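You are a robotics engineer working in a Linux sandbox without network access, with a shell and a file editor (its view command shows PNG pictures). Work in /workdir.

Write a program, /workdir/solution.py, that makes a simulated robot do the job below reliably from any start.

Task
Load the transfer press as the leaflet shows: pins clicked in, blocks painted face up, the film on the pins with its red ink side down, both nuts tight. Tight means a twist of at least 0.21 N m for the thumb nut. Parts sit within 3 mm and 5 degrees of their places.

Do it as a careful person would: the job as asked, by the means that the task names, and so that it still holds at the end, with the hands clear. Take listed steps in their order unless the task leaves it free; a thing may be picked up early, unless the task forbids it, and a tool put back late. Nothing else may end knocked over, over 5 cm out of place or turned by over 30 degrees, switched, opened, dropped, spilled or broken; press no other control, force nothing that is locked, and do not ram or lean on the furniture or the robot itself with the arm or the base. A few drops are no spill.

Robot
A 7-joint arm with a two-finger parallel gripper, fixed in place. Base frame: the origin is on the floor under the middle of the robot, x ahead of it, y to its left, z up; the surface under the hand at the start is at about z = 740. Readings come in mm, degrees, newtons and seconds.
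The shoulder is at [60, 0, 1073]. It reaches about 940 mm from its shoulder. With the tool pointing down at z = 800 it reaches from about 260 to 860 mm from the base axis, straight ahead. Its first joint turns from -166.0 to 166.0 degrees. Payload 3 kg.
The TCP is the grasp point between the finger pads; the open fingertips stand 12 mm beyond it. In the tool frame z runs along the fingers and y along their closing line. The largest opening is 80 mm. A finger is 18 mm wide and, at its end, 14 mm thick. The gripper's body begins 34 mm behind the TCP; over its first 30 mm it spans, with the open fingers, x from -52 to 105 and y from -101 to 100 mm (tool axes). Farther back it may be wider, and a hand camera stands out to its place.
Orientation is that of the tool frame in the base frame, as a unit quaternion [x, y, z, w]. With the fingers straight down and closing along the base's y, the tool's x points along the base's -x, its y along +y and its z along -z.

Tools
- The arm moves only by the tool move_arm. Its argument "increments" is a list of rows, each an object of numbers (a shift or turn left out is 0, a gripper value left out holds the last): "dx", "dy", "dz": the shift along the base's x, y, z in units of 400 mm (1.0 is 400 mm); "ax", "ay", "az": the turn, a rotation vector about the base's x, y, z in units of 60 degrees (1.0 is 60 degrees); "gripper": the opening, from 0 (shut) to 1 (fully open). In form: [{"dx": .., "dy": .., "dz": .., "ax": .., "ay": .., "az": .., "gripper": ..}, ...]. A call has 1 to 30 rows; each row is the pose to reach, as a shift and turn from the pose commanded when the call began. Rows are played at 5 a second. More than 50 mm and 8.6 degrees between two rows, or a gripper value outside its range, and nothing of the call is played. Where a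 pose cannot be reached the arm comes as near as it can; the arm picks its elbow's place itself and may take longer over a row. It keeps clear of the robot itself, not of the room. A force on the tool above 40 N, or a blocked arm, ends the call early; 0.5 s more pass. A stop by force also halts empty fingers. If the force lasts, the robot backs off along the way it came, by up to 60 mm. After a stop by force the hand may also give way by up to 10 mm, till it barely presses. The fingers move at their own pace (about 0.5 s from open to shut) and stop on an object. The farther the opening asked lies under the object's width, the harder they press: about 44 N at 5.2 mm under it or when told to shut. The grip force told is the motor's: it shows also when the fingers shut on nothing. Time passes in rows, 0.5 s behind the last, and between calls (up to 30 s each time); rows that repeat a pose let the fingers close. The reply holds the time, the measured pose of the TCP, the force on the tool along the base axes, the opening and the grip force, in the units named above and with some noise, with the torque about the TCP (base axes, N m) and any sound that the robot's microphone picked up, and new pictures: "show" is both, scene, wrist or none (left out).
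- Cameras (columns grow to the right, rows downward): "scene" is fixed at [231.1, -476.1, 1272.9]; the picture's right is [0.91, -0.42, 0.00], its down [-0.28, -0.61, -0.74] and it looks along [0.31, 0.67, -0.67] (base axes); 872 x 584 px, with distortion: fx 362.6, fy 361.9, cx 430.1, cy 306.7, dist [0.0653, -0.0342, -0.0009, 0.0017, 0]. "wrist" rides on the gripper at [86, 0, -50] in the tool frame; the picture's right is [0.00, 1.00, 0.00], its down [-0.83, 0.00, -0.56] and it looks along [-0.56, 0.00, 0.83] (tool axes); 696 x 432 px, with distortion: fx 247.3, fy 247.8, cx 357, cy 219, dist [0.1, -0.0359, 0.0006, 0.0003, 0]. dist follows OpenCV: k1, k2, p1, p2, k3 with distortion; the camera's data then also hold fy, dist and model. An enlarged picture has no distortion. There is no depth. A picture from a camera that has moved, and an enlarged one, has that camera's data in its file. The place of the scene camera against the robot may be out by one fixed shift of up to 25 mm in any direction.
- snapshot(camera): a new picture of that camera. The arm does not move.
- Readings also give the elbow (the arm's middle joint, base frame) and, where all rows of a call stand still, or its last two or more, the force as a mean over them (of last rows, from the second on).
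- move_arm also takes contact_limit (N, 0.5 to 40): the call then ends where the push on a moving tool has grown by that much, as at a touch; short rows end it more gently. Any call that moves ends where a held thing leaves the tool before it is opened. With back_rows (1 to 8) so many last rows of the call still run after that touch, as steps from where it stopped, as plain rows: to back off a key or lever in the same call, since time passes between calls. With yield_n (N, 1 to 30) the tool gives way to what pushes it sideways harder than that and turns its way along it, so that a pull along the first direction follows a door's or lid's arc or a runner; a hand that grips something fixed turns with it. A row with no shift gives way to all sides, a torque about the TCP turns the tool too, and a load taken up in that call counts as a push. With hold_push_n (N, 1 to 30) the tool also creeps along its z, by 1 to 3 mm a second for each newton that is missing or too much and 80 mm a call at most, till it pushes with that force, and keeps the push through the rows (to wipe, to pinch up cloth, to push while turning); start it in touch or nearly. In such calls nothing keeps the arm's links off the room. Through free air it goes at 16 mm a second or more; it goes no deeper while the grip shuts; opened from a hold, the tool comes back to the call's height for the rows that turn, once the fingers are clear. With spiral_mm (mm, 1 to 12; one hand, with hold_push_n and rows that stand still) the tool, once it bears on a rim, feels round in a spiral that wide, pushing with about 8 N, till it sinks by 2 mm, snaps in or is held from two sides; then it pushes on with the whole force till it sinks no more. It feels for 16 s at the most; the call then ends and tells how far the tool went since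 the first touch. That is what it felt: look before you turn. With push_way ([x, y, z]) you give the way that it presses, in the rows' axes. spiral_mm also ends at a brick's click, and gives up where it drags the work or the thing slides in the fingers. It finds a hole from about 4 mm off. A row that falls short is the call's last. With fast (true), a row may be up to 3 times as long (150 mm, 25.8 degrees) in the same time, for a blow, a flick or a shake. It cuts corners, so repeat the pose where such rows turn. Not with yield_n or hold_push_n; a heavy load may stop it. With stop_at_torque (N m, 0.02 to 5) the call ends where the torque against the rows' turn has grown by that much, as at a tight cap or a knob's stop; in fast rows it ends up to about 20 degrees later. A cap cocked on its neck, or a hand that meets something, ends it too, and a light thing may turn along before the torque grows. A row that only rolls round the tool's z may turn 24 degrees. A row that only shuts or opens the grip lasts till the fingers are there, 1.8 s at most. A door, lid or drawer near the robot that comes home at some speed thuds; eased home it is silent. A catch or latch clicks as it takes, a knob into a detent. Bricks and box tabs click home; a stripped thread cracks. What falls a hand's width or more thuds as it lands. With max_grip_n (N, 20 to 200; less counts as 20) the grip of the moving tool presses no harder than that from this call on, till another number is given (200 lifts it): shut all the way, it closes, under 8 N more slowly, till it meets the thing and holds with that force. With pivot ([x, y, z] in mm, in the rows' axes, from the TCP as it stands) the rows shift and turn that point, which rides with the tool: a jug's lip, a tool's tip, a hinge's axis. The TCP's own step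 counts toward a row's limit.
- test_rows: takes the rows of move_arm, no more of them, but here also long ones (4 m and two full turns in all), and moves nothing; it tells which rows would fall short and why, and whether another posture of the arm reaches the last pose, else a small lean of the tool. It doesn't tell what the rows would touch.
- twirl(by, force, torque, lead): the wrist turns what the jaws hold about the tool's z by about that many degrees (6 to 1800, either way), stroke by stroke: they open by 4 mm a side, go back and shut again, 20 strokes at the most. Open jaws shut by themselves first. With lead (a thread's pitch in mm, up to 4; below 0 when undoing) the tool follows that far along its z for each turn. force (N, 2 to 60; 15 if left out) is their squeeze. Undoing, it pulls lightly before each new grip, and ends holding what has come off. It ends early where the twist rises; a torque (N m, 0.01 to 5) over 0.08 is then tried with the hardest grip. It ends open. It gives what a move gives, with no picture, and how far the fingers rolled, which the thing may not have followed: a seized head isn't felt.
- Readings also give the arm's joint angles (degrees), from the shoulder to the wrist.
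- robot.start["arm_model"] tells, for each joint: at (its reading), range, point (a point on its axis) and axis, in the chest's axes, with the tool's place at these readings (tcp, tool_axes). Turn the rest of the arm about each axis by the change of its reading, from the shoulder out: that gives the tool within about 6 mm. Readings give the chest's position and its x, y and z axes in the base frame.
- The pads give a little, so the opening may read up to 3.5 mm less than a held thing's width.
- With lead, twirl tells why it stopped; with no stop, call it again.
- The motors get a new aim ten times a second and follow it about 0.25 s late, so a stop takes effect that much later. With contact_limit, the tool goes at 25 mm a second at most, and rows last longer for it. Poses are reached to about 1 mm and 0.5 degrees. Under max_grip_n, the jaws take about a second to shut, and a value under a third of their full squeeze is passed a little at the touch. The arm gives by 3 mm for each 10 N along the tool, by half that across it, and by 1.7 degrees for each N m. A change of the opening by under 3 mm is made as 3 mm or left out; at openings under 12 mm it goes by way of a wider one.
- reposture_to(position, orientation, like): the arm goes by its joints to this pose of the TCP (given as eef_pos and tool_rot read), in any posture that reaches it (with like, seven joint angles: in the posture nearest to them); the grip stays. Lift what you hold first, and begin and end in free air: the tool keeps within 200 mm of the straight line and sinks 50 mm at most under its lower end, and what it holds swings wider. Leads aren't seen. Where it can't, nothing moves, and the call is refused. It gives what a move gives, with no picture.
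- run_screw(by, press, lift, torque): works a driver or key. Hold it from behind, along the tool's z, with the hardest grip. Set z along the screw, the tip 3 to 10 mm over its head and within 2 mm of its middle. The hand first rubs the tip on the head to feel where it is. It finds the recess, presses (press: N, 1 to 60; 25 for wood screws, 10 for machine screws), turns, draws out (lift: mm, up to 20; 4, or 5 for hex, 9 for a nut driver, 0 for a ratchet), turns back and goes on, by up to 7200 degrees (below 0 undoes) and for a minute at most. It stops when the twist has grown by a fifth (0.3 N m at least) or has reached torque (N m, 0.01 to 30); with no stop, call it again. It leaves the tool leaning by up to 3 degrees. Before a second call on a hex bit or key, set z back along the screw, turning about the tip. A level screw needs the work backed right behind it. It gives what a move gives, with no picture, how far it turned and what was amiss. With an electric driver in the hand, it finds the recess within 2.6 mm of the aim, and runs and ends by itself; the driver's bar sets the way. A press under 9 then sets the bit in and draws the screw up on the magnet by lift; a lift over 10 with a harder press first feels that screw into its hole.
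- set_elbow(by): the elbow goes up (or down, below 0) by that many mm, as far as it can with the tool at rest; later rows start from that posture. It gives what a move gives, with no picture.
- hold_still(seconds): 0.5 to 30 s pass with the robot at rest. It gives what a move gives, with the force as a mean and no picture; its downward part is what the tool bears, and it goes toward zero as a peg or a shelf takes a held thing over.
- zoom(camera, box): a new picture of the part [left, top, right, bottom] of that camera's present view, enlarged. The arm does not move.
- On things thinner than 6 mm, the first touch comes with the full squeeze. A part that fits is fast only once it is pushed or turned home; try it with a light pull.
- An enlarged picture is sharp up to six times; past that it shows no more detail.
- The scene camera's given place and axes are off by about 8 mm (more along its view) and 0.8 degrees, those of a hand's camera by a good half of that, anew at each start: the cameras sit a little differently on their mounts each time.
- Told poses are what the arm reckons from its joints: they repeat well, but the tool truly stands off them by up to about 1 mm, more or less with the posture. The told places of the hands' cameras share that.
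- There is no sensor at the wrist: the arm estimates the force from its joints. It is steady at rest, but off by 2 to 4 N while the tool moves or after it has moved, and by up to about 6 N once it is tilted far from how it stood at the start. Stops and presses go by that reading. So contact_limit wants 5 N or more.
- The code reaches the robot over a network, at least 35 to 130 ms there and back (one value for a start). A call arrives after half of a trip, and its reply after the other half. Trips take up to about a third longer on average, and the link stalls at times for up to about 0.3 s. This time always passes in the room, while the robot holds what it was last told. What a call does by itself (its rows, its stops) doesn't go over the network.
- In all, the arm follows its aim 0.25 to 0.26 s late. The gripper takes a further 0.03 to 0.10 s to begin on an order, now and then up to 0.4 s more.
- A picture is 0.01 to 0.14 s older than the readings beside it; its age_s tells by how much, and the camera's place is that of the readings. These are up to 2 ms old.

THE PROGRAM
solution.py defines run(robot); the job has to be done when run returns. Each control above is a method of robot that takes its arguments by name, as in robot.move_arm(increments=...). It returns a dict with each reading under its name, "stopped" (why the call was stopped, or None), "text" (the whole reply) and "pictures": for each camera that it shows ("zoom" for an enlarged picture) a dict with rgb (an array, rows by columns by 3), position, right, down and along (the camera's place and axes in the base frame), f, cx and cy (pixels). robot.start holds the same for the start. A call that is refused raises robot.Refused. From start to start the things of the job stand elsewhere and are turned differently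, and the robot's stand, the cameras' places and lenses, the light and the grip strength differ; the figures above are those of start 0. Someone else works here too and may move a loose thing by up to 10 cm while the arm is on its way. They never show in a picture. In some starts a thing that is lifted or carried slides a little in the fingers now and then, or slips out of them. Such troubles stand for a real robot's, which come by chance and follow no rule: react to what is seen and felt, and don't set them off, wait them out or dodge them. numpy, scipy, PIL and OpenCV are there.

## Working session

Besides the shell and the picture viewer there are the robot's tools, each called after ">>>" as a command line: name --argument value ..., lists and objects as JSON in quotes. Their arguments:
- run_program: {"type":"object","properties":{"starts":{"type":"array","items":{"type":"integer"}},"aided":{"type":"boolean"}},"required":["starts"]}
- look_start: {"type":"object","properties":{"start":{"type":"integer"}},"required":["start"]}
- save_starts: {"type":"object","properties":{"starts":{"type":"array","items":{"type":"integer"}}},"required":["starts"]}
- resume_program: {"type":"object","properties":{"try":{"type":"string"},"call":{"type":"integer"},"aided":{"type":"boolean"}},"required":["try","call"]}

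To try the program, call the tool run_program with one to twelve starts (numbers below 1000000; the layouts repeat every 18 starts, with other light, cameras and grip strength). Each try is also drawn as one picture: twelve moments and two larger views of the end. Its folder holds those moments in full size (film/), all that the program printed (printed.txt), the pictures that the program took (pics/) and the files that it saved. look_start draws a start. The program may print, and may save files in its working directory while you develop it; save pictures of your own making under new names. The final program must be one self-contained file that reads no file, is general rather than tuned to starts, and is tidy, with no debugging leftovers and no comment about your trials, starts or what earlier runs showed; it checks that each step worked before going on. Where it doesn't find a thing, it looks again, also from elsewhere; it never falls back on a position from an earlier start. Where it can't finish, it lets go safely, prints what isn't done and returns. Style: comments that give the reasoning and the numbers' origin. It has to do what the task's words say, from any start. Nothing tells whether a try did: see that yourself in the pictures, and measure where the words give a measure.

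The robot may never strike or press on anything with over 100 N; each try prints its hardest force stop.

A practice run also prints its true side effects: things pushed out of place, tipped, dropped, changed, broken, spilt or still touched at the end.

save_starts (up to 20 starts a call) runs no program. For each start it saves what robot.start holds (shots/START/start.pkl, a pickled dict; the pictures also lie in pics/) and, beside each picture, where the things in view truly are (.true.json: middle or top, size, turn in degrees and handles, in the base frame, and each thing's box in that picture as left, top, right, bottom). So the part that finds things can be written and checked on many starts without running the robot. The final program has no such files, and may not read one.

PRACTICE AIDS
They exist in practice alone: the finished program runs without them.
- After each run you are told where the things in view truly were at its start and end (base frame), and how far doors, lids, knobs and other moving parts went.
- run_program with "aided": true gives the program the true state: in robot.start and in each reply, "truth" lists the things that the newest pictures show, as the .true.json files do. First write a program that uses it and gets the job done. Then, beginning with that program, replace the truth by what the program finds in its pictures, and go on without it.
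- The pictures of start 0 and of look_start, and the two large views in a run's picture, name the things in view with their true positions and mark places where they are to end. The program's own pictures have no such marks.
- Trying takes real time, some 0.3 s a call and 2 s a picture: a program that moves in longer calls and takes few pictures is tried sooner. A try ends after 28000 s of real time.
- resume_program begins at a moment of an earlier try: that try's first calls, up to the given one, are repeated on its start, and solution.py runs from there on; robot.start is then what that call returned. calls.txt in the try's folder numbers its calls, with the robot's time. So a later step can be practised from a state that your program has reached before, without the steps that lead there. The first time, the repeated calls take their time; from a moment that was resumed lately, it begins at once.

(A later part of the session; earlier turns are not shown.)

```bash
cd /workdir; cat src/90_job.py; for f in dev/exp.py dev/aided.py dev/main_full.py dev/dbg.py dev/build.sh dev/log.sh dev/p.py dev/par.sh dev/load.py dev/data.py; do echo "#### $f"; cat $f; done
```

```text
# ---------------------------------------------------------------------------------------------
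# The steps of the leaflet.
# ---------------------------------------------------------------------------------------------

BLOCK_TOP = BED + 18                         # the pins' shoulders end at the same height
FILM_TOP = BLOCK_TOP + 2
PLATEN_TOP = FILM_TOP + 17.5
COLLAR_TOP = PLATEN_TOP + 10
NUT_FIRST = STUD_TOP + 4.7                   # a nut's middle where its thread meets the stud's
NUT_LAST = COLLAR_TOP + 8.2                  # and where it meets the collar
PITCH = 1.25
TIGHT = 0.21                                 # N m
NUTS = ("first nut", "second nut")


def side(name):
    """The first of a pair goes to the left."""
    return int(name.startswith("second"))


class Loader(Handler):
    def round_goals(self, x, y, z, flips=(0,)):
        return [(0, self.press @ shift(x, y, z) @ turn(Z, yaw) @ turn(Y, flip))
                for yaw in range(0, 360, 6) for flip in flips]

    def fit_in(self, name, goals, height, marks, home):
        """Fetch a part and lower it into its seat from `height`, till home(tool) says that it is in."""
        plan = self.fetch(name, goals)
        for _ in range(3):
            tool = self.bring_over(plan, height, [marks])
            if home(tool):
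                return plan.goal
            self.arm.relieve()
            self.arm.go([shift(z=tool[2, 3] + height - self.arm.tool[2, 3]) @ self.arm.tool], mm=5)
        raise Trouble(f"the {name} does not go into its place")

    def sinks(self, tool):
        """Lower a part that fits loosely; where it catches on an edge, feel round for the way in."""
        arm = self.arm
        left = self.lower(tool, 3, 6, 1.5)
        dbg("left", left)
        # A part that catches stands 3.7 mm or more too high.
        if left > 2.5:
            show(self, "spiral", arm.push(9, spiral_mm=3))
            arm.relieve()
            left = self.lower(shift(z=tool[2, 3] - arm.tool[2, 3]) @ arm.tool, 3, 6, 1.5)
            dbg("left", left)
        return left < 2.5

    def clicks(self, tool):
        """Push a pin home. Its catch bears 5 to 8 mm above the seat; higher up, it stands on the rim."""
        left = self.lower(tool, 2, 6, 1)
        dbg("left", left)
        for force in (16, 20, 26):
            reply = self.arm.push(force, **(dict(spiral_mm=3) if left > 9 else {}))
            self.feel()
            left = self.arm.tool[2, 3] - tool[2, 3]
            show(self, "push", reply); dbg("left", left)
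            if any(sound in reply["text"].partition("heard")[2] for sound in ("snap", "click")):
                return True
        return False

    def load_pin(self, name):
        hole = PIN_HOLES[side(name)]
        marks = patch(self.press @ shift(*hole, BED), 26)
        self.let_go(self.fit_in(name, self.round_goals(*hole, BED + 9), 16, marks, self.clicks))

    def load_block(self, name):
        seat = self.press @ shift(POCKET_X[name], POCKET_Y, BED + 9)
        self.let_go(self.fit_in(name, [(0, seat), (0, seat @ turn(Z, 180))], 20, patch(seat, 36, 48, -4), self.sinks))

    def load_film(self, name):
        """The hand cannot lie level this low. So it hooks the raised film over the pins' tips and
        opens, and the film swings down on the lower finger."""
        arm = self.arm
        hinge = self.press @ shift(0, PIN_HOLES[0][1], BLOCK_TOP + 8)
        plan = self.fetch(name, [(angle, hinge @ turn(X, -angle) @ shift(y=-FILM_HOLE_Y)) for angle in (18, 24, 30, 36)])
        dbg("film plan", rel(self, plan.goal), rel(self, plan.goal @ inv(plan.grip.hold)))
        tool = plan.goal @ inv(self.held.hold)
        self.travel(shift(z=20) @ tool)
        arm.settle(shift(z=8) @ tool)
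        dbg("left", self.lower(tool, 0, 6, 1))
        self.held, self.things[name] = None, (FILM, self.press @ shift(0, PIN_HOLES[0][1] - FILM_HOLE_Y, FILM_TOP - 1))
        for opening in (14, 24, 36, 48, 60, 70, 80):
            arm.grip(opening)
        arm.go([arm.tool @ shift(z=-40)], mm=5)

    def load_platen(self, name):
        seat = self.press @ shift(0, POCKET_Y, FILM_TOP + 21)
        goals = [(0, seat), (0, seat @ turn(Z, 180))]
        self.let_go(self.fit_in(name, goals, STUD_TOP - FILM_TOP + 8, patch(seat, 131, 16, 10), self.sinks))

    def stud_marks(self, name):
        return patch(self.press @ shift(*STUDS[side(name)], STUD_TOP - 8), 26)

    def load_collar(self, name):
        goals = self.round_goals(*STUDS[side(name)], PLATEN_TOP + 5, (0, 180))
        self.let_go(self.fit_in(name, goals, STUD_TOP - PLATEN_TOP + 8, self.stud_marks(name), self.sinks))

    def load_nut(self, name):
        """Set a nut on its stud, boss down, and give it a first turn so that the thread holds it."""
        nut = self.fit_in(name, self.round_goals(*STUDS[side(name)], NUT_FIRST), 12, self.stud_marks(name), self.sinks)
        nut = shift(*(self.arm.tool @ self.held.hold)[:3, 3] - nut[:3, 3]) @ nut
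        by = min(120, self.room_to_turn(self.arm.tool, nut, self.obstacles()))
        if by:
            show(self, "first turn %d" % by, self.arm.spin(by, nut[:3, 3]))
        self.let_go(nut)

    def room_to_turn(self, tool, nut, obstacles):
        """How many degrees the hand can turn a nut clockwise from a pose."""
        kinematics = self.arm.kinematics
        # It stops 25 degrees short of the last joint's limit; 240 degrees fill one call.
        most = min(kinematics.range[6, 1] - 25 - kinematics.roll(tool), 240)
        by = 0
        while by + 12 <= most and self.strain(about(nut[:3, 3], turn(Z, -by - 12)) @ tool, 42, obstacles) < np.inf:
            by += 12
        return by

    def stance(self, name):
        """The grip on a nut that allows the longest stroke, and that stroke. At a stud beyond the
        upright hand's reach, the hand leans and makes shorter strokes."""
        nut, others, kinematics = self.things[name][1], self.obstacles(without=[name]), self.arm.kinematics
        best = (None, 0)
        for lean in LEANS[:7]:
            for yaw in range(0, 360, 12):
                # The fingertips end just above the collar.
                grip = next(level_grips(nut, nut[:3, 3], 31.2, [yaw], (0,), nut[2, 3] - 6.6, [lean]))
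                if (kinematics.range[6, 0] + 22 < kinematics.roll(grip.tool) < kinematics.range[6, 1] - 25 - best[1]
                        and self.strain(grip.tool, grip.opening, others) < np.inf):
                    best = max(best, (grip, self.room_to_turn(grip.tool, nut, others)), key=lambda b: b[1])
            if best[1] >= 96:
                break
        if not best[1]:
            raise Trouble(f"the hand cannot turn the {name}")
        return best

    def approach_nut(self, name):
        """Bring the open fingers round a nut. Returns the grip and the longest stroke."""
        self.review()
        grip, stroke = self.stance(name)
        dbg("stance", name, rel(self, grip.tool), stroke)
        self.travel(shift(z=30) @ grip.tool, grip.opening)
        self.see_nut(name)
        grip = grip._replace(tool=self.things[name][1] @ inv(grip.hold))
        self.arm.go([grip.tool], mm=8)
        return grip, stroke

    def see_nut(self, name):
        """Measure a nut on its stud. Returns how far above the collar it is."""
        nut = self.things[name][1]
        view = self.arm.zoom(corners(NUT, nut, 8))
        seen, score = best_fit([view], NUT, [shift(z=z) @ nut for z in (0, -2, 2)], (0.5, 0.5, 2, 0, 0, 0), 1.5)
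        dbg("nut", score, rel(self, seen)[:3])
        if score < 0.35:
            keep(view, [(NUT, seen)])
            raise Trouble(f"the {name} is not on its stud")
        self.things[name] = (NUT, seen)
        return seen[2, 3] - BENCH_Z - NUT_LAST

    def take_nut(self, name, grip, force):
        """Shut on a nut, and return a point on its axis. The hand follows the nut down but not
        sideways, or each small error of the camera would walk the press across the bench."""
        tool = shift(z=(self.things[name][1] @ inv(grip.hold) - grip.tool)[2, 3]) @ grip.tool
        self.arm.settle(tool)
        self.arm.grip(0, max_grip_n=force)
        return (tool @ grip.hold)[:3, 3]

    def run_down(self, name):
        """Run a nut down to just above its collar, with a light grip that slips before it does any
        harm. Tightened while the other is still up, it would lever the platen off the film."""
        arm, (grip, stroke) = self.arm, self.approach_nut(name)
        gap = first = self.see_nut(name)
        turned = 0
        while gap > 1:
            if turned * PITCH / 360 > 1.5 * (first - gap) + 2:
                raise Trouble(f"the {name} does not run down its thread")
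            # A picture after each half turn or more.
            due = min((gap - 0.6) / PITCH * 360, stroke * np.ceil(180 / stroke))
            for _ in range(count := int(np.ceil(due / stroke))):
                axis = self.take_nut(name, grip, 20)
                show(self, "stroke %d" % (due / count), arm.spin(due / count, axis))
                arm.grip(grip.opening)
                arm.spin(-due / count, axis)
            before, turned, gap = gap, turned + due, self.see_nut(name)
            # The camera tells heights to about 0.7 mm, so a nut that stays put this low is down.
            if gap < 2 and before - gap < 0.3 * due * PITCH / 360:
                break
        arm.go([shift(z=30) @ arm.tool], mm=8)

    def tighten(self, name):
        """Turn a nut with the hardest grip, step by step, till the twist is surely over TIGHT.

        The twist reads up to 0.2 N m off, so a reading of 0.55 is proof. A weak gripper never gets
        there: from about 0.3 N m on its pads ride over the rim's flutes, which opens them by 1 mm.
        The nut then is as tight as the hand can make it, provided that TIGHT was read on the way."""
        arm, (grip, stroke) = self.arm, self.approach_nut(name)
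        most, slips, tight = 0.0, 0, False
        for _ in range(int(np.ceil(720 / stroke))):
            axis = self.take_nut(name, grip, 200)
            widths = [arm.width]
            twists = []
            while not tight and len(widths) <= stroke // 8:
                reply = arm.spin(8, axis)
                most = max(most, reply["ft_torque"][2])
                twists.append(reply["ft_torque"][2])
                slips += arm.width > min(widths) + 0.6
                widths.append(arm.width)
                tight = most > 0.55 or slips >= 6 and most > TIGHT + 0.05
            dbg("twists", twists, "\n   widths", widths)
            arm.grip(grip.opening)
            if tight:
                break
            arm.spin(-8 * (len(widths) - 1), axis)
        gap = self.see_nut(name)
        arm.go([shift(z=30) @ arm.tool], mm=8)
        if not tight or gap > 2.5:
            raise Trouble(f"the {name} does not come tight on its collar")

    def review(self):
        """Look at the press from above, and follow it if it has shifted. Returns the picture."""
        view = self.look(self.press @ shift(0, -15, BLOCK_TOP), (150, 95), 250, self.facing)
        settings = (2, 2, 0.3, 0, 0, 0.7), 2.5, self.covers()
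        seen, score = fit([view], PRESS, self.press, *settings)
        if score < 0.72:
            guesses = [self.press @ shift(x, y) @ turn(Z, a) for x in (-4, 0, 4) for y in (-4, 0, 4) for a in (-1.5, 0, 1.5)]
            seen, score = best_fit([view], PRESS, guesses, *settings)
        dbg("review", score, untwist(inv(self.press) @ seen)[[0, 1, 2, 5]])
        # One picture is good to about half a mm.
        if score > 0.5 and np.linalg.norm(patch(seen, 135, 59) - patch(self.press, 135, 59), axis=1).max() > 0.7:
            moved, self.press = levelled(seen) @ inv(self.press), levelled(seen)
            self.things.update({name: (shape, moved @ at) for name, (shape, at) in self.things.items() if name in self.placed})
        return view

    def verify(self, name):
        """See that a part that has been let go sits in its place."""
        view, (shape, at) = self.review(), self.things[name]
        guesses = [shift(x, y) @ at for x, y in ((0, 0), (2, 0), (-2, 0), (0, 2), (0, -2))]
        seen, score = best_fit([view], shape, guesses, (2, 2, 0.5, 0, 0, 1), 2, self.obstacles(without=[name]))
        dbg("verify", name, score, (inv(self.press) @ seen - inv(self.press) @ at)[:3, 3], untwist(seen @ inv(at))[5])
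        keep(view, [(shape, seen)])
        if score < 0.3 or distance(seen, at) > (2.5 if shape is FILM else 3.5):
            raise Trouble(f"the {name} does not sit in its place")

    def load(self, name):
        {PIN: self.load_pin, BLOCK: self.load_block, FILM: self.load_film, PLATEN: self.load_platen,
         COLLAR: self.load_collar, NUT: self.load_nut}[PARTS[name]](name)
        self.placed.add(name)
        try:
            self.verify(name)
        except Trouble:
            self.placed.remove(name)
            raise

    def recover(self):
        """After trouble: get clear, and put back what is still in the hand."""
        arm = self.arm
        arm.relieve()
        with contextlib.suppress(Lost):
            self.feel()
        if not self.held and arm.width < 75:
            arm.grip(arm.width + 4)
        arm.follow([shift(z=30) @ arm.tool], mm=8, contact_limit=15)
        if self.held:
            self.put_down(self.taken)

    def persist(self, step, name):
        """Do a step; after trouble, start it afresh a few times."""
        for attempt in range(5):
            try:
                if attempt:
                    self.recover()
                return step(name)
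            except Trouble as trouble:
                print(f"Trouble with the {name}: {trouble}.")
                dbg("TROUBLE", name, str(trouble))
                last = trouble
        raise last

    def withdraw(self):
        """Leave the hand empty, well above the press."""
        with contextlib.suppress(Trouble):
            self.recover()
        self.arm.follow([shift(z=max(0, BENCH_Z + 260 - self.arm.tool[2, 3])) @ self.arm.tool], mm=15, contact_limit=20)


def run(robot):
    loader = Loader(robot)
    steps = [(f"load the {name}", loader.load, name) for name in PARTS]
    steps += [(f"run down the {name}", loader.run_down, name) for name in NUTS]
    # Twice in turn, as each nut changes the load on the other.
    steps += [(f"tighten the {name}", loader.tighten, name) for name in NUTS * 2]
    try:
        loader.find_press()
        loader.survey()
        while steps:
            loader.persist(*steps[0][1:])
            steps.pop(0)
        print("The press is loaded and both nuts are tight.")
    except (Trouble, robot.Refused) as trouble:
        print(f"Stopped: {trouble}. Not done: {', '.join(dict.fromkeys(step[0] for step in steps))}.")
    if loader.press is not None:
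        loader.withdraw()
#### dev/exp.py
def show(c,tag,r):
    dbg(' ',tag,'t%.0f'%r['clock'],'tcp',apply(inv(c.press),c.arm.tool[:3,3]),'F',r['force'],'w',r['width'],'g',r['grasp_force'],'stop',(r['stopped'] or '')[:60],'|',[l for l in r['text'].split('\n') if l.split(':')[0] not in STD and l!=r['stopped']])
STD=['clock', 'eef_pos', 'tool_rot', 'force', 'mean force', 'ft_torque', 'width', 'grasp_force', 'joint angles', 'elbow', "joints allow a turn about the tool's z of", 'chest position', 'chest axes','truth']
def rel(c,at): 
    r=inv(c.press)@at; return np.r_[r[:3,3],heading(r[:3,0]),r[:3,2]]
IMS=[]
def keep(view,items):
    cv2.imwrite('h%02d.jpg'%len(IMS),draw(view,items)[...,::-1]); dbg('   pic',len(IMS)); IMS.append(1)
def draw(view,items,up=1,gamma=.7):
    im=(255*(np.clip(view.image,0,255)/255)**gamma).astype('u1'); im=cv2.resize(im,None,fx=up,fy=up,interpolation=cv2.INTER_CUBIC)
    for it in items:
        shape,at=it[:2]; col=it[2] if len(it)>2 else (255,0,255)
        rows=visible_edges(view,shape,at,it[3] if len(it)>3 else Solids())
        for u,v in view.project(apply(at,rows[:,:3])):
            cv2.circle(im,(int(((u+.5)*up-.5)*16),int(((v+.5)*up-.5)*16)),14,col,-1,cv2.LINE_AA,4)
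    return im
SHAPES=dict(PIN=PIN,COLLAR=COLLAR,NUT=NUT,BLOCK=BLOCK,PLATEN=PLATEN,BOARD=BOARD,HOLDER=HOLDER,FILM=FILM)
def sname(S): return [k for k,v in SHAPES.items() if v is S][0]
class Counted:
    def __init__(s,r): s.r=r; s.n=0; s.start=r.start; s.Refused=r.Refused
    def __getattr__(s,k):
        def f(**a):
            s.n+=1; r=getattr(s.r,k)(**a)
            if r.get('stopped') and 'changed by as much' not in r['stopped']: dbg('STOP call',s.n,k,r['stopped'][:70],'tcp',np.array(r['eef_pos']),'J',np.array(r['joint angles']).round(),'F',r['force'])
            return r
        return f
def slim(st):
    d=dict(st); w=dict(st['pictures']['wrist']); w['rgb']=w['rgb'].shape; d['pictures']=dict(wrist=w); return d
def checkpoint(c,tag):
    _pk.dump(dict(start=slim(c.robot.start),press=c.press,bench=c.bench,corr=c.arm.correction,things={k:(sname(S),at) for k,(S,at) in c.things.items() if k!='unseen'},placed=c.placed,hues=c.hues),open(f'state_{tag}.pkl','wb')); dbg('CHECKPOINT',tag,'call',c.robot.n)
def restore(cls,robot,f):
    d=_pk.load(open(f,'rb')); w=d['start']['pictures']['wrist']; w['rgb']=np.zeros(w['rgb'],'u1') if isinstance(w['rgb'],tuple) else w['rgb']; now=robot.start; robot=Counted(robot); robot.start=d['start']; c=cls(robot); c.press=d['press']; c.bench=d.get('bench',c.press); c.arm.correction=d['corr']
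    c.things={k:(SHAPES[S],at) for k,(S,at) in d['things'].items()}
    c.placed=d['placed'] or set(); c.hues=d.get('hues',{})
    c.arm.note(robot.hold_still(seconds=.5)); return c

def true(c,name=None,cam='wrist'):
    r=c.robot.snapshot(camera=cam); o=[]
    for t in r.get('truth',[]):
        if name is None or name in t['name']: o.append((t['name'],apply(inv(c.bench),t['centre']).round(1).tolist(),round((t['yaw']-heading(c.bench[:3,0])+180)%360-180,1)))
    return str(o)
#### dev/aided.py
TN={'register pin':PIN,'pressure collar':COLLAR,'thumb nut':NUT,'press platen':PLATEN,'fittings board':BOARD,'film holder':HOLDER,'mounted film':FILM,'white painting block':BLOCK,'yellow painting block':BLOCK,'blue painting block':BLOCK}
def check(c,names=None):
    T=c.robot.start.get('truth',[]); o=[]
    for n in names or c.things:
        S,at=c.things[n]; ts=[t for t in T if TN.get(t['name']) is S and (S is not BLOCK or t['name'].split()[0]==n.split()[0])]
        if not ts: o.append(n+':?'); continue
        t=min(ts,key=lambda t:np.linalg.norm(at[:3,3]-t['centre'])); e=np.linalg.norm(at[:3,3]-t['centre'])
        o.append('%s:%.1f'%(n.replace('first ','1').replace('second ','2').replace(' block',''),e)+('/%d'%((heading(-at[:3,2])-t['yaw']+180)%360-180) if S is PIN else ''))
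    dbg('CHECK',' '.join(o),'missing',str([n for n in PARTS if n not in c.things]))
#### dev/main_full.py
_run=run; _persist=Loader.persist; _survey=Loader.survey
def persist(c,step,name):
    _persist(c,step,name); dbg('DONE',step.__name__,name,'real %.0f'%(_time.time()-T0)); checkpoint(c,step.__name__+'_'+name.replace(' ',''))
def survey(c):
    _survey(c); check(c); checkpoint(c,'survey')
Loader.persist=persist; Loader.survey=survey
def run(robot):
    global T0; T0=_time.time()
    try: _run(Counted(robot))
    except Exception:
        import traceback; dbg(traceback.format_exc()); raise
#### dev/dbg.py

import pickle as _pk, time as _time
np.set_printoptions(precision=2,suppress=True,linewidth=200)
def dbg(*a):
    with open('dbg.txt','a') as f: print(file=f,*[np.round(x,2) if isinstance(x,(float,np.floating,list)) and not (isinstance(x,list) and x and isinstance(x[0],str)) else x for x in a])
#### dev/build.sh
#!/bin/bash
# build.sh [main.py]: development build with debug output
cd /workdir; cat src/*.py dev/dbg.py $@ > solution.py; python3 -m py_compile solution.py && rm -rf __pycache__
#### dev/log.sh
#!/bin/bash
# log.sh run-prefix [from-pattern]
for d in /workdir/runs/$1*; do echo "== $d"; grep -v '^   pic' $d/dbg.txt | sed -n "/${2:-.}/,\$p" | sed 's/stopped in row/row/; s/: the force on the tool changed by as much//; s/ | \[\]//; s/  */ /g' | cut -c1-${3:-220}; done
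#### dev/p.py
exec(open('dev/load.py').read()); exec(open('dev/data.py').read()); exec(open('dev/exp.py').read())
import time
cv2.setNumThreads(1)
def dbg(*a): pass
class R: pass
def cell(s):
    r=R(); r.start=start_of(s); c=Loader(r); c.press,th=pickle.load(open(f'dev/things{s}.pkl','rb')); c.bench=c.press
    c.things={k:(SHAPES[S],at) for k,(S,at) in th.items()}
    return c
def desc(c,t):
    r=inv(c.press)@t; return '%d/%d'%(heading(-r[:3,0]),np.degrees(np.arcsin(r[2,0])))
def short(n): return n.replace('first ','1').replace('second ','2').replace(' block','')
def goals_of(c,n):
    i=n.startswith('second'); S=PARTS[n]
    if S is PIN: return c.round_goals(*PIN_HOLES[i],49)
    if S is BLOCK:
        seat=c.press@shift(POCKET_X[n],POCKET_Y,BED+9); return [(0,seat),(0,seat@turn(Z,180))]
    if S is FILM:
        hinge = c.press @ shift(0, PIN_HOLES[0][1], BLOCK_TOP + 8)
        return [(angle, hinge @ turn(X, -angle) @ shift(y=-FILM_HOLE_Y)) for angle in (18, 24, 30, 36)]
    if S is PLATEN:
        seat = c.press @ shift(0, POCKET_Y, FILM_TOP + 21); return [(0,seat),(0,seat@turn(Z,180))]
    if S is COLLAR:
        G=c.round_goals(*STUDS[i],PLATEN_TOP+5); return G+[(0,g@turn(X,180)) for _,g in G]
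    return c.round_goals(*STUDS[i],STUD_TOP+8)
if __name__=='__main__':
  for s in map(int,sys.argv[1:]):
    c=cell(s); out=[]; t0=time.time()
    for n in PARTS:
        G=goals_of(c,n); o=''
        for k in range(5):
            try: m,p,final=c.next_move(n,G)
            except Stuck: o+='STUCK'; c.things[n]=(PARTS[n],G[0][1]); break
            c.things[m]=(PARTS[m],p.goal if m!='film' else c.press@shift(0,-16,59))
            if final: o+='%d'%p.cost; break
            o+=(short(m) if m!=n else '')+('perch' if p.goal[2,3]>770 else 'park')+('R' if p.grip.rough else '')+'%d>'%p.cost
        c.placed.add(n); out.append(short(n)+':'+o)
    print(s,' '.join(out),'t%.0f'%(time.time()-t0),flush=True)
#### dev/par.sh
#!/bin/bash
export OMP_NUM_THREADS=1 OPENBLAS_NUM_THREADS=1; cd /workdir; f=$1; shift; A=(); B=(); i=0
for s in "$@"; do if ((i%2)); then B+=($s); else A+=($s); fi; i=$((i+1)); done
python3 $f ${A[@]} > /tmp/a.txt 2>&1 & python3 $f ${B[@]} > /tmp/b.txt 2>&1; wait; cat /tmp/a.txt /tmp/b.txt
#### dev/load.py
import glob,sys,json,pickle
import numpy as np, cv2
from PIL import Image
np.set_printoptions(precision=2,suppress=True,linewidth=200)
sys.path.insert(0,'/workdir/dev')
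from mont import mont
for _f in sorted(glob.glob('/workdir/src/*.py')): exec(compile(open(_f).read(),_f,'exec'))
def loadpic(f):
    d=json.load(open(f[:-4]+'.json')); d['rgb']=np.array(Image.open(f).convert('RGB')); return d
def draw(view,items,up=1,gamma=.7):
    im=(255*(np.clip(view.image,0,255)/255)**gamma).astype('u1'); im=cv2.resize(im,None,fx=up,fy=up,interpolation=cv2.INTER_CUBIC)
    for it in items:
        shape,at=it[:2]; col=it[2] if len(it)>2 else (255,0,255)
        rows=visible_edges(view,shape,at,it[3] if len(it)>3 else Solids())
        for u,v in view.project(apply(at,rows[:,:3])):
            cv2.circle(im,(int(((u+.5)*up-.5)*16),int(((v+.5)*up-.5)*16)),14,col,-1,cv2.LINE_AA,4)
    return im
#### dev/data.py
exec(open('/workdir/dev/layouts.py').read())
RUNS={int(d.split('start')[1])%18:d for d in glob.glob('/workdir/runs/012_*')+glob.glob('/workdir/runs/008_*')}
KINDS={'register pin':'pin','pressure collar':'collar','thumb nut':'nut','press platen':'platen','fittings board':'board','film holder':'holder','mounted film':'film','white painting block':'white','yellow painting block':'yellow','blue painting block':'blue'}
def layout(s):
    d=RUNS[s]; L=pickle.load(open(d+'/log.pkl','rb')); T=truth(s); L['press']=L['press2']; L['corr']=L['corr2']; P=L['press']; L['press']=shift(*P[:2,3],740)@turn(Z,heading(P[:3,0]))
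    for tr in L.get('truths',[]):
        for t in tr:
            M=T.setdefault(t['name'],[])
            if not any(np.allclose(t['centre'],u['centre'],atol=2) for u in M): M.append(t)
    L['T']={KINDS[k]:v for k,v in T.items() if k in KINDS}
    L['files']=sorted(glob.glob(d+'/pics/*zoom.png'))[5:]
    return L
```

```bash
cd /workdir; ls runs | tail -20; ls runs/029_start71*; cat dev/main_r.py; cat dev/why.py; dev/log.sh 029_start71 'load_yellow' 200 | head -70
```

```text
026_start46
026_start50
027_start37
028_start46
029_start54
029_start57
029_start58
029_start60
029_start62
029_start63
029_start65
029_start67
029_start68
029_start69
029_start70
029_start71
030_start12
031_start70
032_start70
033_start67
calls.txt
dbg.txt
film
film.png
h00.jpg
h01.jpg
h02.jpg
h03.jpg
h04.jpg
h05.jpg
h06.jpg
h07.jpg
h08.jpg
h09.jpg
h10.jpg
h11.jpg
h12.jpg
h13.jpg
h14.jpg
h15.jpg
h16.jpg
h17.jpg
h18.jpg
h19.jpg
h20.jpg
h21.jpg
h22.jpg
h23.jpg
h24.jpg
h25.jpg
h26.jpg
h27.jpg
h28.jpg
h29.jpg
h30.jpg
h31.jpg
h32.jpg
h33.jpg
h34.jpg
h35.jpg
h36.jpg
h37.jpg
h38.jpg
h39.jpg
h40.jpg
h41.jpg
h42.jpg
h43.jpg
h44.jpg
h45.jpg
h46.jpg
h47.jpg
h48.jpg
h49.jpg
h50.jpg
h51.jpg
h52.jpg
h53.jpg
h54.jpg
pics
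printed.txt
solution.py
state_load_firstpin.pkl
state_load_secondpin.pkl
state_survey.pkl
def run(robot):
    global T0; T0=_time.time()
    c=restore(Loader,robot,STATE); arm=c.arm; del c.things['second pin']
    arm.grip(80); arm.go([shift(z=60)@arm.tool],mm=10)
    for x,yaw,slant in ((0,0,0),(0,180,10),(70,180,10),(70,90,10),(70,-90,25)):
        try:
            v=c.look(c.press@shift(x,68,10),(150,50),220,c.facing+yaw,slant); dbg('look',x,yaw,slant,apply(inv(c.press),v.eye))
        except Trouble as t: dbg(str(t))
    dbg(true(c,'pin'))
    O=c.obstacles()
    for lean in (0,10,17):
        tool=c.press@shift(0,72,43)@hand_down(-90,lean); dbg(lean,c.strain(tool,80,O),c.strain(c.press@shift(0,72,43)@hand_down(90,lean),80,O))
    tool=c.press@shift(0,72,43)@hand_down(90,0)
    tool=min((c.press@shift(0,72,43)@hand_down(y,l) for y in (90,-90) for l in (0,10,17)),key=lambda t:c.strain(t,80,O))
    c.travel(shift(z=30)@tool,80); dbg('left',c.lower(tool,0,6,2))
    for k in range(5):
        show(c,'pull',arm.follow([shift(*-5*c.press[:3,1])@arm.tool],mm=1.5))
    arm.go([shift(*4*c.press[:3,1])@arm.tool],mm=2); arm.go([shift(z=40)@arm.tool],mm=8)
    c.press=c.press@shift(y=-21); c.things['first pin']=(PIN,shift(*-21*c.press[:3,1])@c.things['first pin'][1])
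    c.review(); dbg(true(c,'press'),true(c,'pin'))
    v=c.look(c.bench@shift(70,60,10),(100,50),220,c.facing+180,10); dbg(apply(inv(c.press),v.eye))
    # drag a collar with one finger
    at=c.examine('first collar'); dbg(true(c,'collar')); O=c.obstacles()
    ways=[(at@shift(),y,s) for y in range(0,360,15) for s in (1,-1)]
    tool=min((shift(*at[:3,3]+(0,0,5+TIP+1.5))@hand_down(y)@shift(y=s*47) for _,y,s in ways),key=lambda t:c.strain(t,80,O)+c.strain(shift(*15*c.bench[:3,1])@t,80,O))
    c.travel(shift(z=25)@tool,80); dbg('left',c.lower(tool,4,5,1)); show(c,'push',arm.push(5,3))
    tgt=shift(*15*c.bench[:3,1])@arm.tool
    show(c,'drag',arm.follow([tgt,tgt,tgt],mm=2,degrees=1,hold_push_n=5,push_way=[0,0,-1])); arm.relieve(); arm.go([shift(z=60)@arm.tool],mm=5); dbg(true(c,'collar'))
__name__='x'; exec(open('dev/p.py').read())
import collections as C
def why(c,tool,opening,obst):
    K=c.arm.kinematics
    if tool[2,2]>-.1: return 'up'
    if not K.may_reach(tool): return 'far'
    hand=fingers(opening)+PALM; wanted=np.r_[[1,1,2]*2,[2]*len(PALM.round)]
    for rise in (0,3,15,30):
        g=hand.moved(shift(z=rise)@tool).gaps(obst)-wanted
        if g.min()<0: return 'hit%d'%g.argmin()
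    J=K.natural(tool)
    if J is None: return 'ik'
    if c.posture(tool,obst) is None: return 'links'
    if c.posture(shift(z=45)@tool,obst,J) is None: return 'ik45'
    return 'ok'
def upto(s,name):
    c=cell(s)
    for n in PARTS:
        if n==name: break
        G=goals_of(c,n); c.things[n]=(PARTS[n],G[0][1] if n!='film' else c.press@shift(0,-16,59)); c.placed.add(n)
    return c
def full(n): return [k for k in PARTS if short(k)==n][0]
def foot(im,T,solids,col):
    for t,h,r in solids.moved(T):
        pts=apply(t,[(i*h[0],j*h[1],k*h[2]) for i in(-1,1) for j in(-1,1) for k in(-1,1)]) if not r else apply(t,[(h[0]*np.cos(a),h[0]*np.sin(a),k*h[2]) for a in np.arange(0,6.28,.3) for k in(-1,1)])
        cv2.polylines(im,[cv2.convexHull(np.int32(pts[:,:2]*(1,-1)*1.2*16+175*16))],True,col,1,cv2.LINE_AA,4)
def top(c,n,extra=None):
    im=np.full((350,350,3),255,'u1'); p=apply(inv(c.press),c.things[n][1][:3,3]); T=shift(*-p)@inv(c.press)
    foot(im,T,(PRESS.solids+ROOM).moved(c.press),(0,150,0))
    for k,(S,at) in c.things.items(): foot(im,T,S.solids.moved(at),(255,0,0) if k==n else (0,0,0))
    if extra is not None: foot(im,T,extra,(0,0,255))
    return im
if sys.argv[1:]:
  ims=[]
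  for a in sys.argv[1:]:
    s,n=a.split(':'); n=full(n); c=upto(int(s),n); S,at=c.things[n]; O=c.obstacles(without=[n]); G=goals_of(c,n)
    grips=grips_for(S,at)+(list(rough_grips(S,at)) if S in SMALL else []); W=[why(c,g.tool,g.opening,O+S.solids.moved(at)) for g in grips]
    print(a,rel(c,at).round(1),'base',at[:2,3].round(),'press',c.press[:2,3].round(),round(c.facing),dict(C.Counter(W)))
    ok=[g for g,w in zip(grips,W) if w=='ok']; kinds={kind_of(g):g for g in ok}
    print('   ok suits',len(ok),len(kinds),dict(C.Counter(why(c,goal@inv(g.hold),g.width+RELEASE,O) for g in list(kinds.values())[:6] for _,goal in G)))
    im=top(c,n); cv2.putText(im,a,(5,20),0,.6,(0,0,0)); ims.append(im)
  while len(ims)%4: ims.append(ims[0]*0)
  Image.fromarray(np.vstack([np.hstack(ims[i:i+4]) for i in range(0,len(ims),4)])).save('/tmp/top.png')
== /workdir/runs/029_start71
```

View /workdir/start0/pics/000_scene.png

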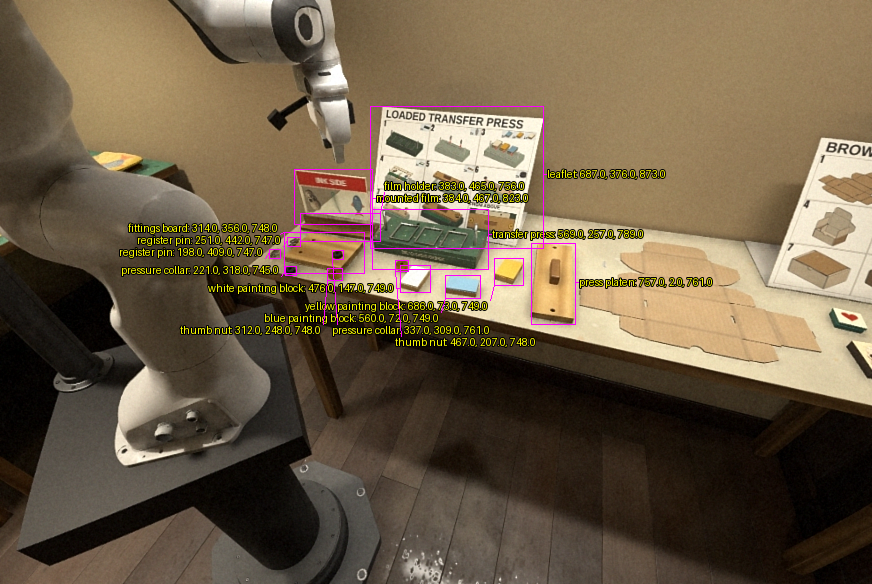

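```bash
cd /workdir; for d in runs/029_*; do echo "== $d: $(grep -c . $d/calls.txt) calls"; grep -B1 -E 'TROUBLE' $d/dbg.txt | sed 's/  */ /g' | cut -c1-170 | head -14; done
```

```text
== runs/029_start54: 964 calls
 pic 28
TROUBLE white block the white block is no longer where it was
== runs/029_start57: 1004 calls
== runs/029_start58: 123 calls
REPOSTURE [-294.33 123.89 97.6 70.01 -0.03 -0.08 -1. ] [ 27.4 66.4 35.1 55.5 -31.9 71.3 -147.8] [-285.05 150.43 44.43 -147.12 0. 0. -1. ] [45.58 70.7 0.01 47.41 -0.01 61.
TROUBLE first pin a move ended early (out of reach)
--
REPOSTURE [-295.11 124.53 97.9 70.22 -0.03 -0.08 -1. ] [ 29.5 65.2 31.1 55.6 -28.3 70.4 -149.1] [-285.09 150.15 44.2 -147.12 0. 0. -1. ] [45.58 70.61 0.01 47.62 -0.01 61.
TROUBLE first pin a move ended early (out of reach)
--
REPOSTURE [-295.25 123.68 97.5 69.89 -0.03 -0.08 -1. ] [ 35.5 62. 18.8 57.3 -16.2 67.5 -152.9] [-285.06 150.16 44.18 -147.14 0. 0. -1. ] [45.58 70.61 0.01 47.6 -0.01 61.7
TROUBLE first pin a move ended early (out of reach)
--
REPOSTURE [-294.62 123.61 97.7 69.89 -0.03 -0.08 -1. ] [ 33.9 62.5 21.6 57. -18.8 68. -152. ] [-284.87 150.22 44.19 -146.97 0. 0. -1. ] [45.57 70.64 0.01 47.56 -0.01 61.7
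TROUBLE first pin a move ended early (out of reach)
--
REPOSTURE [-293.98 124.38 97.4 70. -0.03 -0.08 -1. ] [ 31.7 64. 26.4 56. -23.6 69.4 -150.5] [-285.01 150.31 44.42 -147.14 0. 0. -1. ] [45.58 70.65 0.01 47.5 -0.01 61.83 5
TROUBLE first pin a move ended early (out of reach)
== runs/029_start60: 868 calls
 pic 36
TROUBLE platen the platen is no longer where it was
== runs/029_start62: 876 calls
== runs/029_start63: 588 calls
 lower t962 tcp [-136.1 -151.76 30.3 ] F [ 1.2 -2.3 0.9] w 24.6 g 0.1 stop stopped in row 5: the force on the tool changed by as much a | []
TROUBLE second collar the fingers met something on the way to the second collar
--
 lower t1006 tcp [-135.82 -151.33 30.4 ] F [ 0.2 -2.9 1.1] w 24.6 g 0.0 stop stopped in row 6: the force on the tool changed by as much a | []
TROUBLE second collar the fingers met something on the way to the second collar
--
 lower t1052 tcp [-136.32 -151.12 30.3 ] F [ 1.1 -2. 0.9] w 24.6 g 0.0 stop stopped in row 5: the force on the tool changed by as much a | []
TROUBLE second collar the fingers met something on the way to the second collar
--
 lower t1097 tcp [-136.25 -151.76 30.5 ] F [ 1.2 -3.2 2.1] w 24.6 g 0.1 stop stopped in row 5: the force on the tool changed by as much a | []
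TROUBLE second collar the fingers met something on the way to the second collar
--
 lower t1145 tcp [-136.95 -152.04 30.4 ] F [ 0. -4.4 1.4] w 24.3 g 0.1 stop stopped in row 6: the force on the tool changed by as much a | []
TROUBLE second collar the fingers met something on the way to the second collar
== runs/029_start65: 855 calls
 pic 95
TROUBLE second collar the second collar is nowhere in sight
--
pick second collar [-84.3 -89.79 5. 40.45 0. 0. 1. ] tool [-70.33 -98.55 17.13 71.95 0.19 0.59 -0.79] cost 46.17 open 67.0 rough
TROUBLE second collar a pose is out of reach
--
pick second collar [-85.08 -89.67 5. 40.45 0. 0. 1. ] tool [-93.09 -93.66 16.92 89.95 0. 0.71 -0.71] cost 53.5 open 51.0 rough
TROUBLE second collar a pose is out of reach
--
pick second collar [-84.69 -90.14 5. 41.95 0. 0. 1. ] tool [-85.32 -94.09 17.13 80.95 0.1 0.61 -0.79] cost 42.67 open 35.0 rough
TROUBLE second collar a pose is out of reach
--
pick second collar [-85.12 -89.83 5. 43.45 0. 0. 1. ] tool [-93.12 -93.83 16.92 89.95 0. 0.71 -0.71] cost 53.5 open 51.0 rough
TROUBLE second collar a pose is out of reach
== runs/029_start67: 1299 calls
 lift t434 tcp [123.67 -58.57 69.8 ] F [-1.3 0.9 -1.4] w 13.0 g 23.9 stop | []
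TROUBLE second pin a move ended early (stopped in row 20: the held thing left the tool; the commanded pose is now the measured one)
--
 pic 68
TROUBLE second pin the second pin is nowhere in sight
--
 pic 117
TROUBLE second pin the second pin is nowhere in sight
--
 pic 159
TROUBLE second pin the second pin is nowhere in sight
--
 pic 205
TROUBLE second pin the second pin is nowhere in sight
== runs/029_start68: 974 calls
 pic 22
TROUBLE white block the white block is no longer where it was
== runs/029_start69: 1270 calls
 pic 6
TROUBLE first pin the first pin is no longer where it was
--
put down first pin [123. -47. 47. -80. 0.17 -0.98 0. ] tool [123. -47. 54.3 -80. 0. -0. -1. ] 37.16
TROUBLE first pin a move ended early (stopped in row 4: the held thing left the tool; the commanded pose is now the measured one)
--
 lift t661 tcp [126.39 -57.94 70.1 ] F [-0.9 3.5 -1.1] w 12.8 g 44.4 stop | []
TROUBLE second pin a move ended early (stopped in row 21: the held thing left the tool; the commanded pose is now the measured one)
--
 lift t1280 tcp [191.61 13.77 38.2 ] F [-1.6 1.4 -0.2] w 44.2 g 43.6 stop | []
TROUBLE yellow block a move ended early (stopped in row 4: the held thing left the tool; the commanded pose is now the measured one)
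== runs/029_start70: 427 calls
 pic 40
TROUBLE film the film does not sit in its place
--
 pic 43
TROUBLE film there is no way to take hold of the film
--
 pic 46
TROUBLE film there is no way to take hold of the film
--
 pic 49
TROUBLE film there is no way to take hold of the film
--
 pic 52
TROUBLE film there is no way to take hold of the film
== runs/029_start71: 793 calls
put down second pin [ 270. -125. 7. 80. 0.17 0.98 0. ] tool [ 270. -125. 15.67 -82. 0.02 -0.17 -0.98] 34.28
TROUBLE second pin a move ended early (stopped in row 7: the held thing left the tool; the commanded pose is now the measured one)
--
 lift t604 tcp [130.54 -56.06 70.3 ] F [-5.1 0. -0.4] w 13.2 g 23.1 stop | []
TROUBLE second pin a move ended early (stopped in row 18: the held thing left the tool; the commanded pose is now the measured one)
--
 lift t892 tcp [ 184.69 -126.66 35.8 ] F [-2.9 -0.4 -1.8] w 69.4 g 23.3 stop | []
TROUBLE white block a move ended early (stopped in row 11: the held thing left the tool; the commanded pose is now the measured one)
--
hues []
TROUBLE white block the white block is nowhere in sight
--
hues []
TROUBLE white block the white block is nowhere in sight
```

```bash
cd /workdir; cat dev/d.py; cat dev/top.py; ls dev /tmp/*.py; cat runs/032_start70/solution.py | tail -45
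```

```text
exec(open('dev/load.py').read()); exec(open('dev/data.py').read())
import time
cv2.setNumThreads(1)
def tiles(P,reach,x=(-400,400),y=(-215,265)):
    nx,ny=(int(np.ceil((r[1]-r[0])/(2*reach))) for r in (x,y))
    return [apply(P,(a,b,0)) for a in np.linspace(x[0]+reach,x[1]-reach,nx) for b in np.linspace(y[0]+reach,y[1]-reach,ny)]
for s in map(int,sys.argv[1:]):
    L=layout(s); P=L['press']; T=L['T']; t0=time.time()
    V=[View(loadpic(f),L['corr']) for f in L['files'][:10]]
    for v in V: v.blockers=fingers(80).moved(v.told@inv(MOUNT))
    known=(PRESS.solids+ROOM).moved(P); out=[]
    def err(at,names):
        return min([np.linalg.norm(at[:3,3]-t['centre']) for n in names for t in T.get(n,[])]+[99])
    for nm,S,n,names in (('pl',PLATEN,1,['platen']),('bo',BOARD,1,['board']),('ho',HOLDER,1,['holder']),('blk',BLOCK,3,['white','yellow','blue'])):
        F=find_large(V,S,tiles(P,100),100,known,n+2); got=0; o=[]
        for sc,_,at in F:
            ok=fits_in(S,at,known); e=err(at,names)
            if ok and got<n: known+=S.solids.moved(at); got+=1; o.append('%.2f'%sc+('!%.0f'%e if e>2.5 else ''))
            elif ok and len(o)==n and sc>.45: o.append('x%.2f'%sc)
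        out.append(nm+' '+' '.join(o))
    t=T['film'][0]; known+=FILM.solids.moved(shift(*t['centre'])@turn(Z,t['yaw'])@turn(X,-t['tilt']))
    t1=time.time(); o=[]; Q=[]
    C=lumps(V,P@shift(0,25,0),(400,240),[740,756],known); t2=time.time()
    n=0
    for dens,p in C[:20]:
        dens*=10
        if n==6: break
        if Solids([rod(1,(p[2]-1,p[2]+1),*p[:2])]).gaps(known)[0]<-2 or any(np.linalg.norm(p-q)<20 for q in Q): continue
        see=best_views(V,patch(shift(*p),15),known,1)
        sc,S,at=identify(see,p,13,SMALL,known) if see else (0,None,None)
        if S is None: o.append('%.2f-'%dens); continue
        nm={PIN:'pin',COLLAR:'collar',NUT:'nut'}[S]; e=err(at,[nm]); t=min(T[nm],key=lambda t:np.linalg.norm(at[:3,3]-t['centre'])); x=''
        true=min(np.linalg.norm(p-t['centre']) for k in('pin','collar','nut') for t in T[k])
        if nm=='pin' and e<15 and abs((heading(-at[:3,2])-t['yaw']+180)%360-180)>4: x='!dir%d'%((heading(-at[:3,2])-t['yaw']+180)%360-180)
        if nm!='pin' and e<15 and (5<t['tilt']<175 or tilt(at)>5): x='t%d/%d'%(tilt(at),t['tilt'])
        if sc>.6: known+=S.solids.moved(at); Q.append(at[:3,3])
        n+=e<6
        o.append('%.2f%s%.2f%s%s'%(dens,nm[0],sc,'' if e<2.5 else '!(%.0f)'%e if true<20 else 'F',x))
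    print(s,'|'.join(out),'||',' '.join(o).replace('0.','.'),'%.0f+%.0f+%.0fs'%(t1-t0,t2-t1,time.time()-t2),flush=True)
__name__='x'; exec(open('/tmp/p.py').read())
def foot(im,T,solids,col):
    for t,h,r in solids.moved(T):
        pts=apply(t,[(i*h[0],j*h[1],k*h[2]) for i in(-1,1) for j in(-1,1) for k in(-1,1)]) if not r else apply(t,[(h[0]*np.cos(a),h[0]*np.sin(a),k*h[2]) for a in np.arange(0,6.28,.3) for k in(-1,1)])
        cv2.polylines(im,[cv2.convexHull(np.int32(pts[:,:2]*(1,-1)*1.5*16+150*16))],True,col,1,cv2.LINE_AA,4)
def top(c,n,extra=None):
    im=np.full((300,300,3),255,'u1'); p=apply(inv(c.press),c.things[n][1][:3,3]); T=shift(*-p)@inv(c.press)
    foot(im,T,(PRESS.solids+ROOM).moved(c.press),(0,150,0))
    for k,(S,at) in c.things.items(): foot(im,T,S.solids.moved(at),(255,0,0) if k==n else (0,0,0))
    if extra is not None: foot(im,T,extra,(0,0,255))
    return im
if sys.argv[1:]:
  ims=[]
  for a in sys.argv[1:]:
    s,n=a.split(':'); c=cell(int(s)); at=c.things[n][1]
    p=c.plan(n,at,[(0, lay(PIN, spot @ turn(Z, yaw) @ turn(Y, 90), BENCH_Z)) for spot in c.free_spots(n) for yaw in range(0, 360, 30)])
    im=top(c,n,p and fingers(p.grip.opening).moved(p.grip.tool)); cv2.putText(im,a+(' %d'%p.cost if p else ' none'),(5,20),0,.6,(0,0,0)); ims.append(im)
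  while len(ims)%4: ims.append(ims[0]*0)
  Image.fromarray(np.vstack([np.hstack(ims[i:i+4]) for i in range(0,len(ims),4)])).save('/tmp/top.png')
/tmp/d.py
/tmp/e.py
/tmp/f.py
/tmp/g.py
/tmp/g2.py
/tmp/h.py
/tmp/k.py
/tmp/l.py
/tmp/m.py
/tmp/m1.py
/tmp/m2.py
/tmp/m3.py
/tmp/opt.py
/tmp/others.py
/tmp/p.py
/tmp/q.py
/tmp/t.py
/tmp/top.py
/tmp/w.py

dev:
aided.py
base0.py
build.sh
cache.py
d.py
data.py
dbg.py
exp.py
geofit.py
layouts.py
load.py
log.sh
main_collect.py
main_exp.py
main_full.py
main_parts.py
main_r.py
mont.py
p.py
par.sh
presses.pkl
state.py
things0.pkl
things1.pkl
things10.pkl
things11.pkl
things12.pkl
things13.pkl
things14.pkl
things15.pkl
things16.pkl
things17.pkl
things2.pkl
things3.pkl
things4.pkl
things5.pkl
things6.pkl
things7.pkl
things8.pkl
things9.pkl
top.py
why.py
        if name is None or name in t['name']: o.append((t['name'],apply(inv(c.bench),t['centre']).round(1).tolist(),round((t['yaw']-heading(c.bench[:3,0])+180)%360-180,1)))
    return str(o)
TN={'register pin':PIN,'pressure collar':COLLAR,'thumb nut':NUT,'press platen':PLATEN,'fittings board':BOARD,'film holder':HOLDER,'mounted film':FILM,'white painting block':BLOCK,'yellow painting block':BLOCK,'blue painting block':BLOCK}
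def check(c,names=None):
    T=c.robot.start.get('truth',[]); o=[]
    for n in names or c.things:
        S,at=c.things[n]; ts=[t for t in T if TN.get(t['name']) is S and (S is not BLOCK or t['name'].split()[0]==n.split()[0])]
        if not ts: o.append(n+':?'); continue
        t=min(ts,key=lambda t:np.linalg.norm(at[:3,3]-t['centre'])); e=np.linalg.norm(at[:3,3]-t['centre'])
        o.append('%s:%.1f'%(n.replace('first ','1').replace('second ','2').replace(' block',''),e)+('/%d'%((heading(-at[:3,2])-t['yaw']+180)%360-180) if S is PIN else ''))
    dbg('CHECK',' '.join(o),'missing',str([n for n in PARTS if n not in c.things]))
STATE='/workdir/runs/029_start70/state_load_blueblock.pkl'
def dragx(c,tool,target,force,opening=80):
    arm=c.arm
    c.travel(shift(z=25)@tool,opening); arm.settle(shift(z=8)@tool)
    dbg('left',c.lower(tool,4,5,1))
    show(c,'push',arm.push(force,3))
    tgt=shift(z=arm.tool[2,3]-target[2,3])@target
    show(c,'drag',arm.follow([tgt,tgt,tgt],mm=2,degrees=1,hold_push_n=force,push_way=[0,0,-1]))
    arm.relieve(); arm.go([shift(z=25)@arm.tool],mm=5)
def seefilm(c):
    view=c.review(); nominal=c.press@shift(0,-16,59); known=c.obstacles(without=['film'])
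    G=[nominal@shift(0,-30,0)@turn(X,t)@shift(0,30,0)@turn(Z,a) for t in (0,6) for a in range(-15,16,2)]
    fits=[fit([view],FILM,g,(3,3,2,2,2,2),3,known) for _,g in search([view],FILM,G,35,1.0,4)]
    at,score=max(fits,key=lambda f:f[1]); keep(view,[(FILM,at)])
    dbg('film',score,untwist(inv(nominal)@at),true(c,'mounted')); c.things['film']=(FILM,at); return at,nominal
def run(robot):
    global T0; T0=_time.time()
    c=restore(Loader,robot,STATE)
    # scene pictures for offline work
    sc=View(c.robot.snapshot(camera='scene')['pictures']['scene']); uv=sc.project(patch(c.press,190,130,60)); bx=[int(v) for v in (*uv.min(0),*uv.max(0))]
    c.examine('film'); c.robot.zoom(camera='scene',box=bx)
    off=c.press@shift(7,9,0)@turn(Z,3)@inv(c.press); P=c.press; c.press=off@P
    lower=c.lower
    def low(*a):
        if c.held and c.held.name=='film': c.robot.zoom(camera='scene',box=bx)
        return lower(*a)
    c.lower=low; c.load_film('film'); c.press=P; c.placed.add('film')
    for force in (5,8,8):
        at,nominal=seefilm(c)
        tool=c.press@shift(0,-36,60+TIP)@hand_down(90,10); tool[2,3]+=1.4
        planar=lambda t: shift(*t[:2,3],0)@turn(Z,heading(t[:3,0]))
        move=planar(nominal)@inv(planar(at))
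        dragx(c,inv(move)@tool,tool,force)
    seefilm(c)
```

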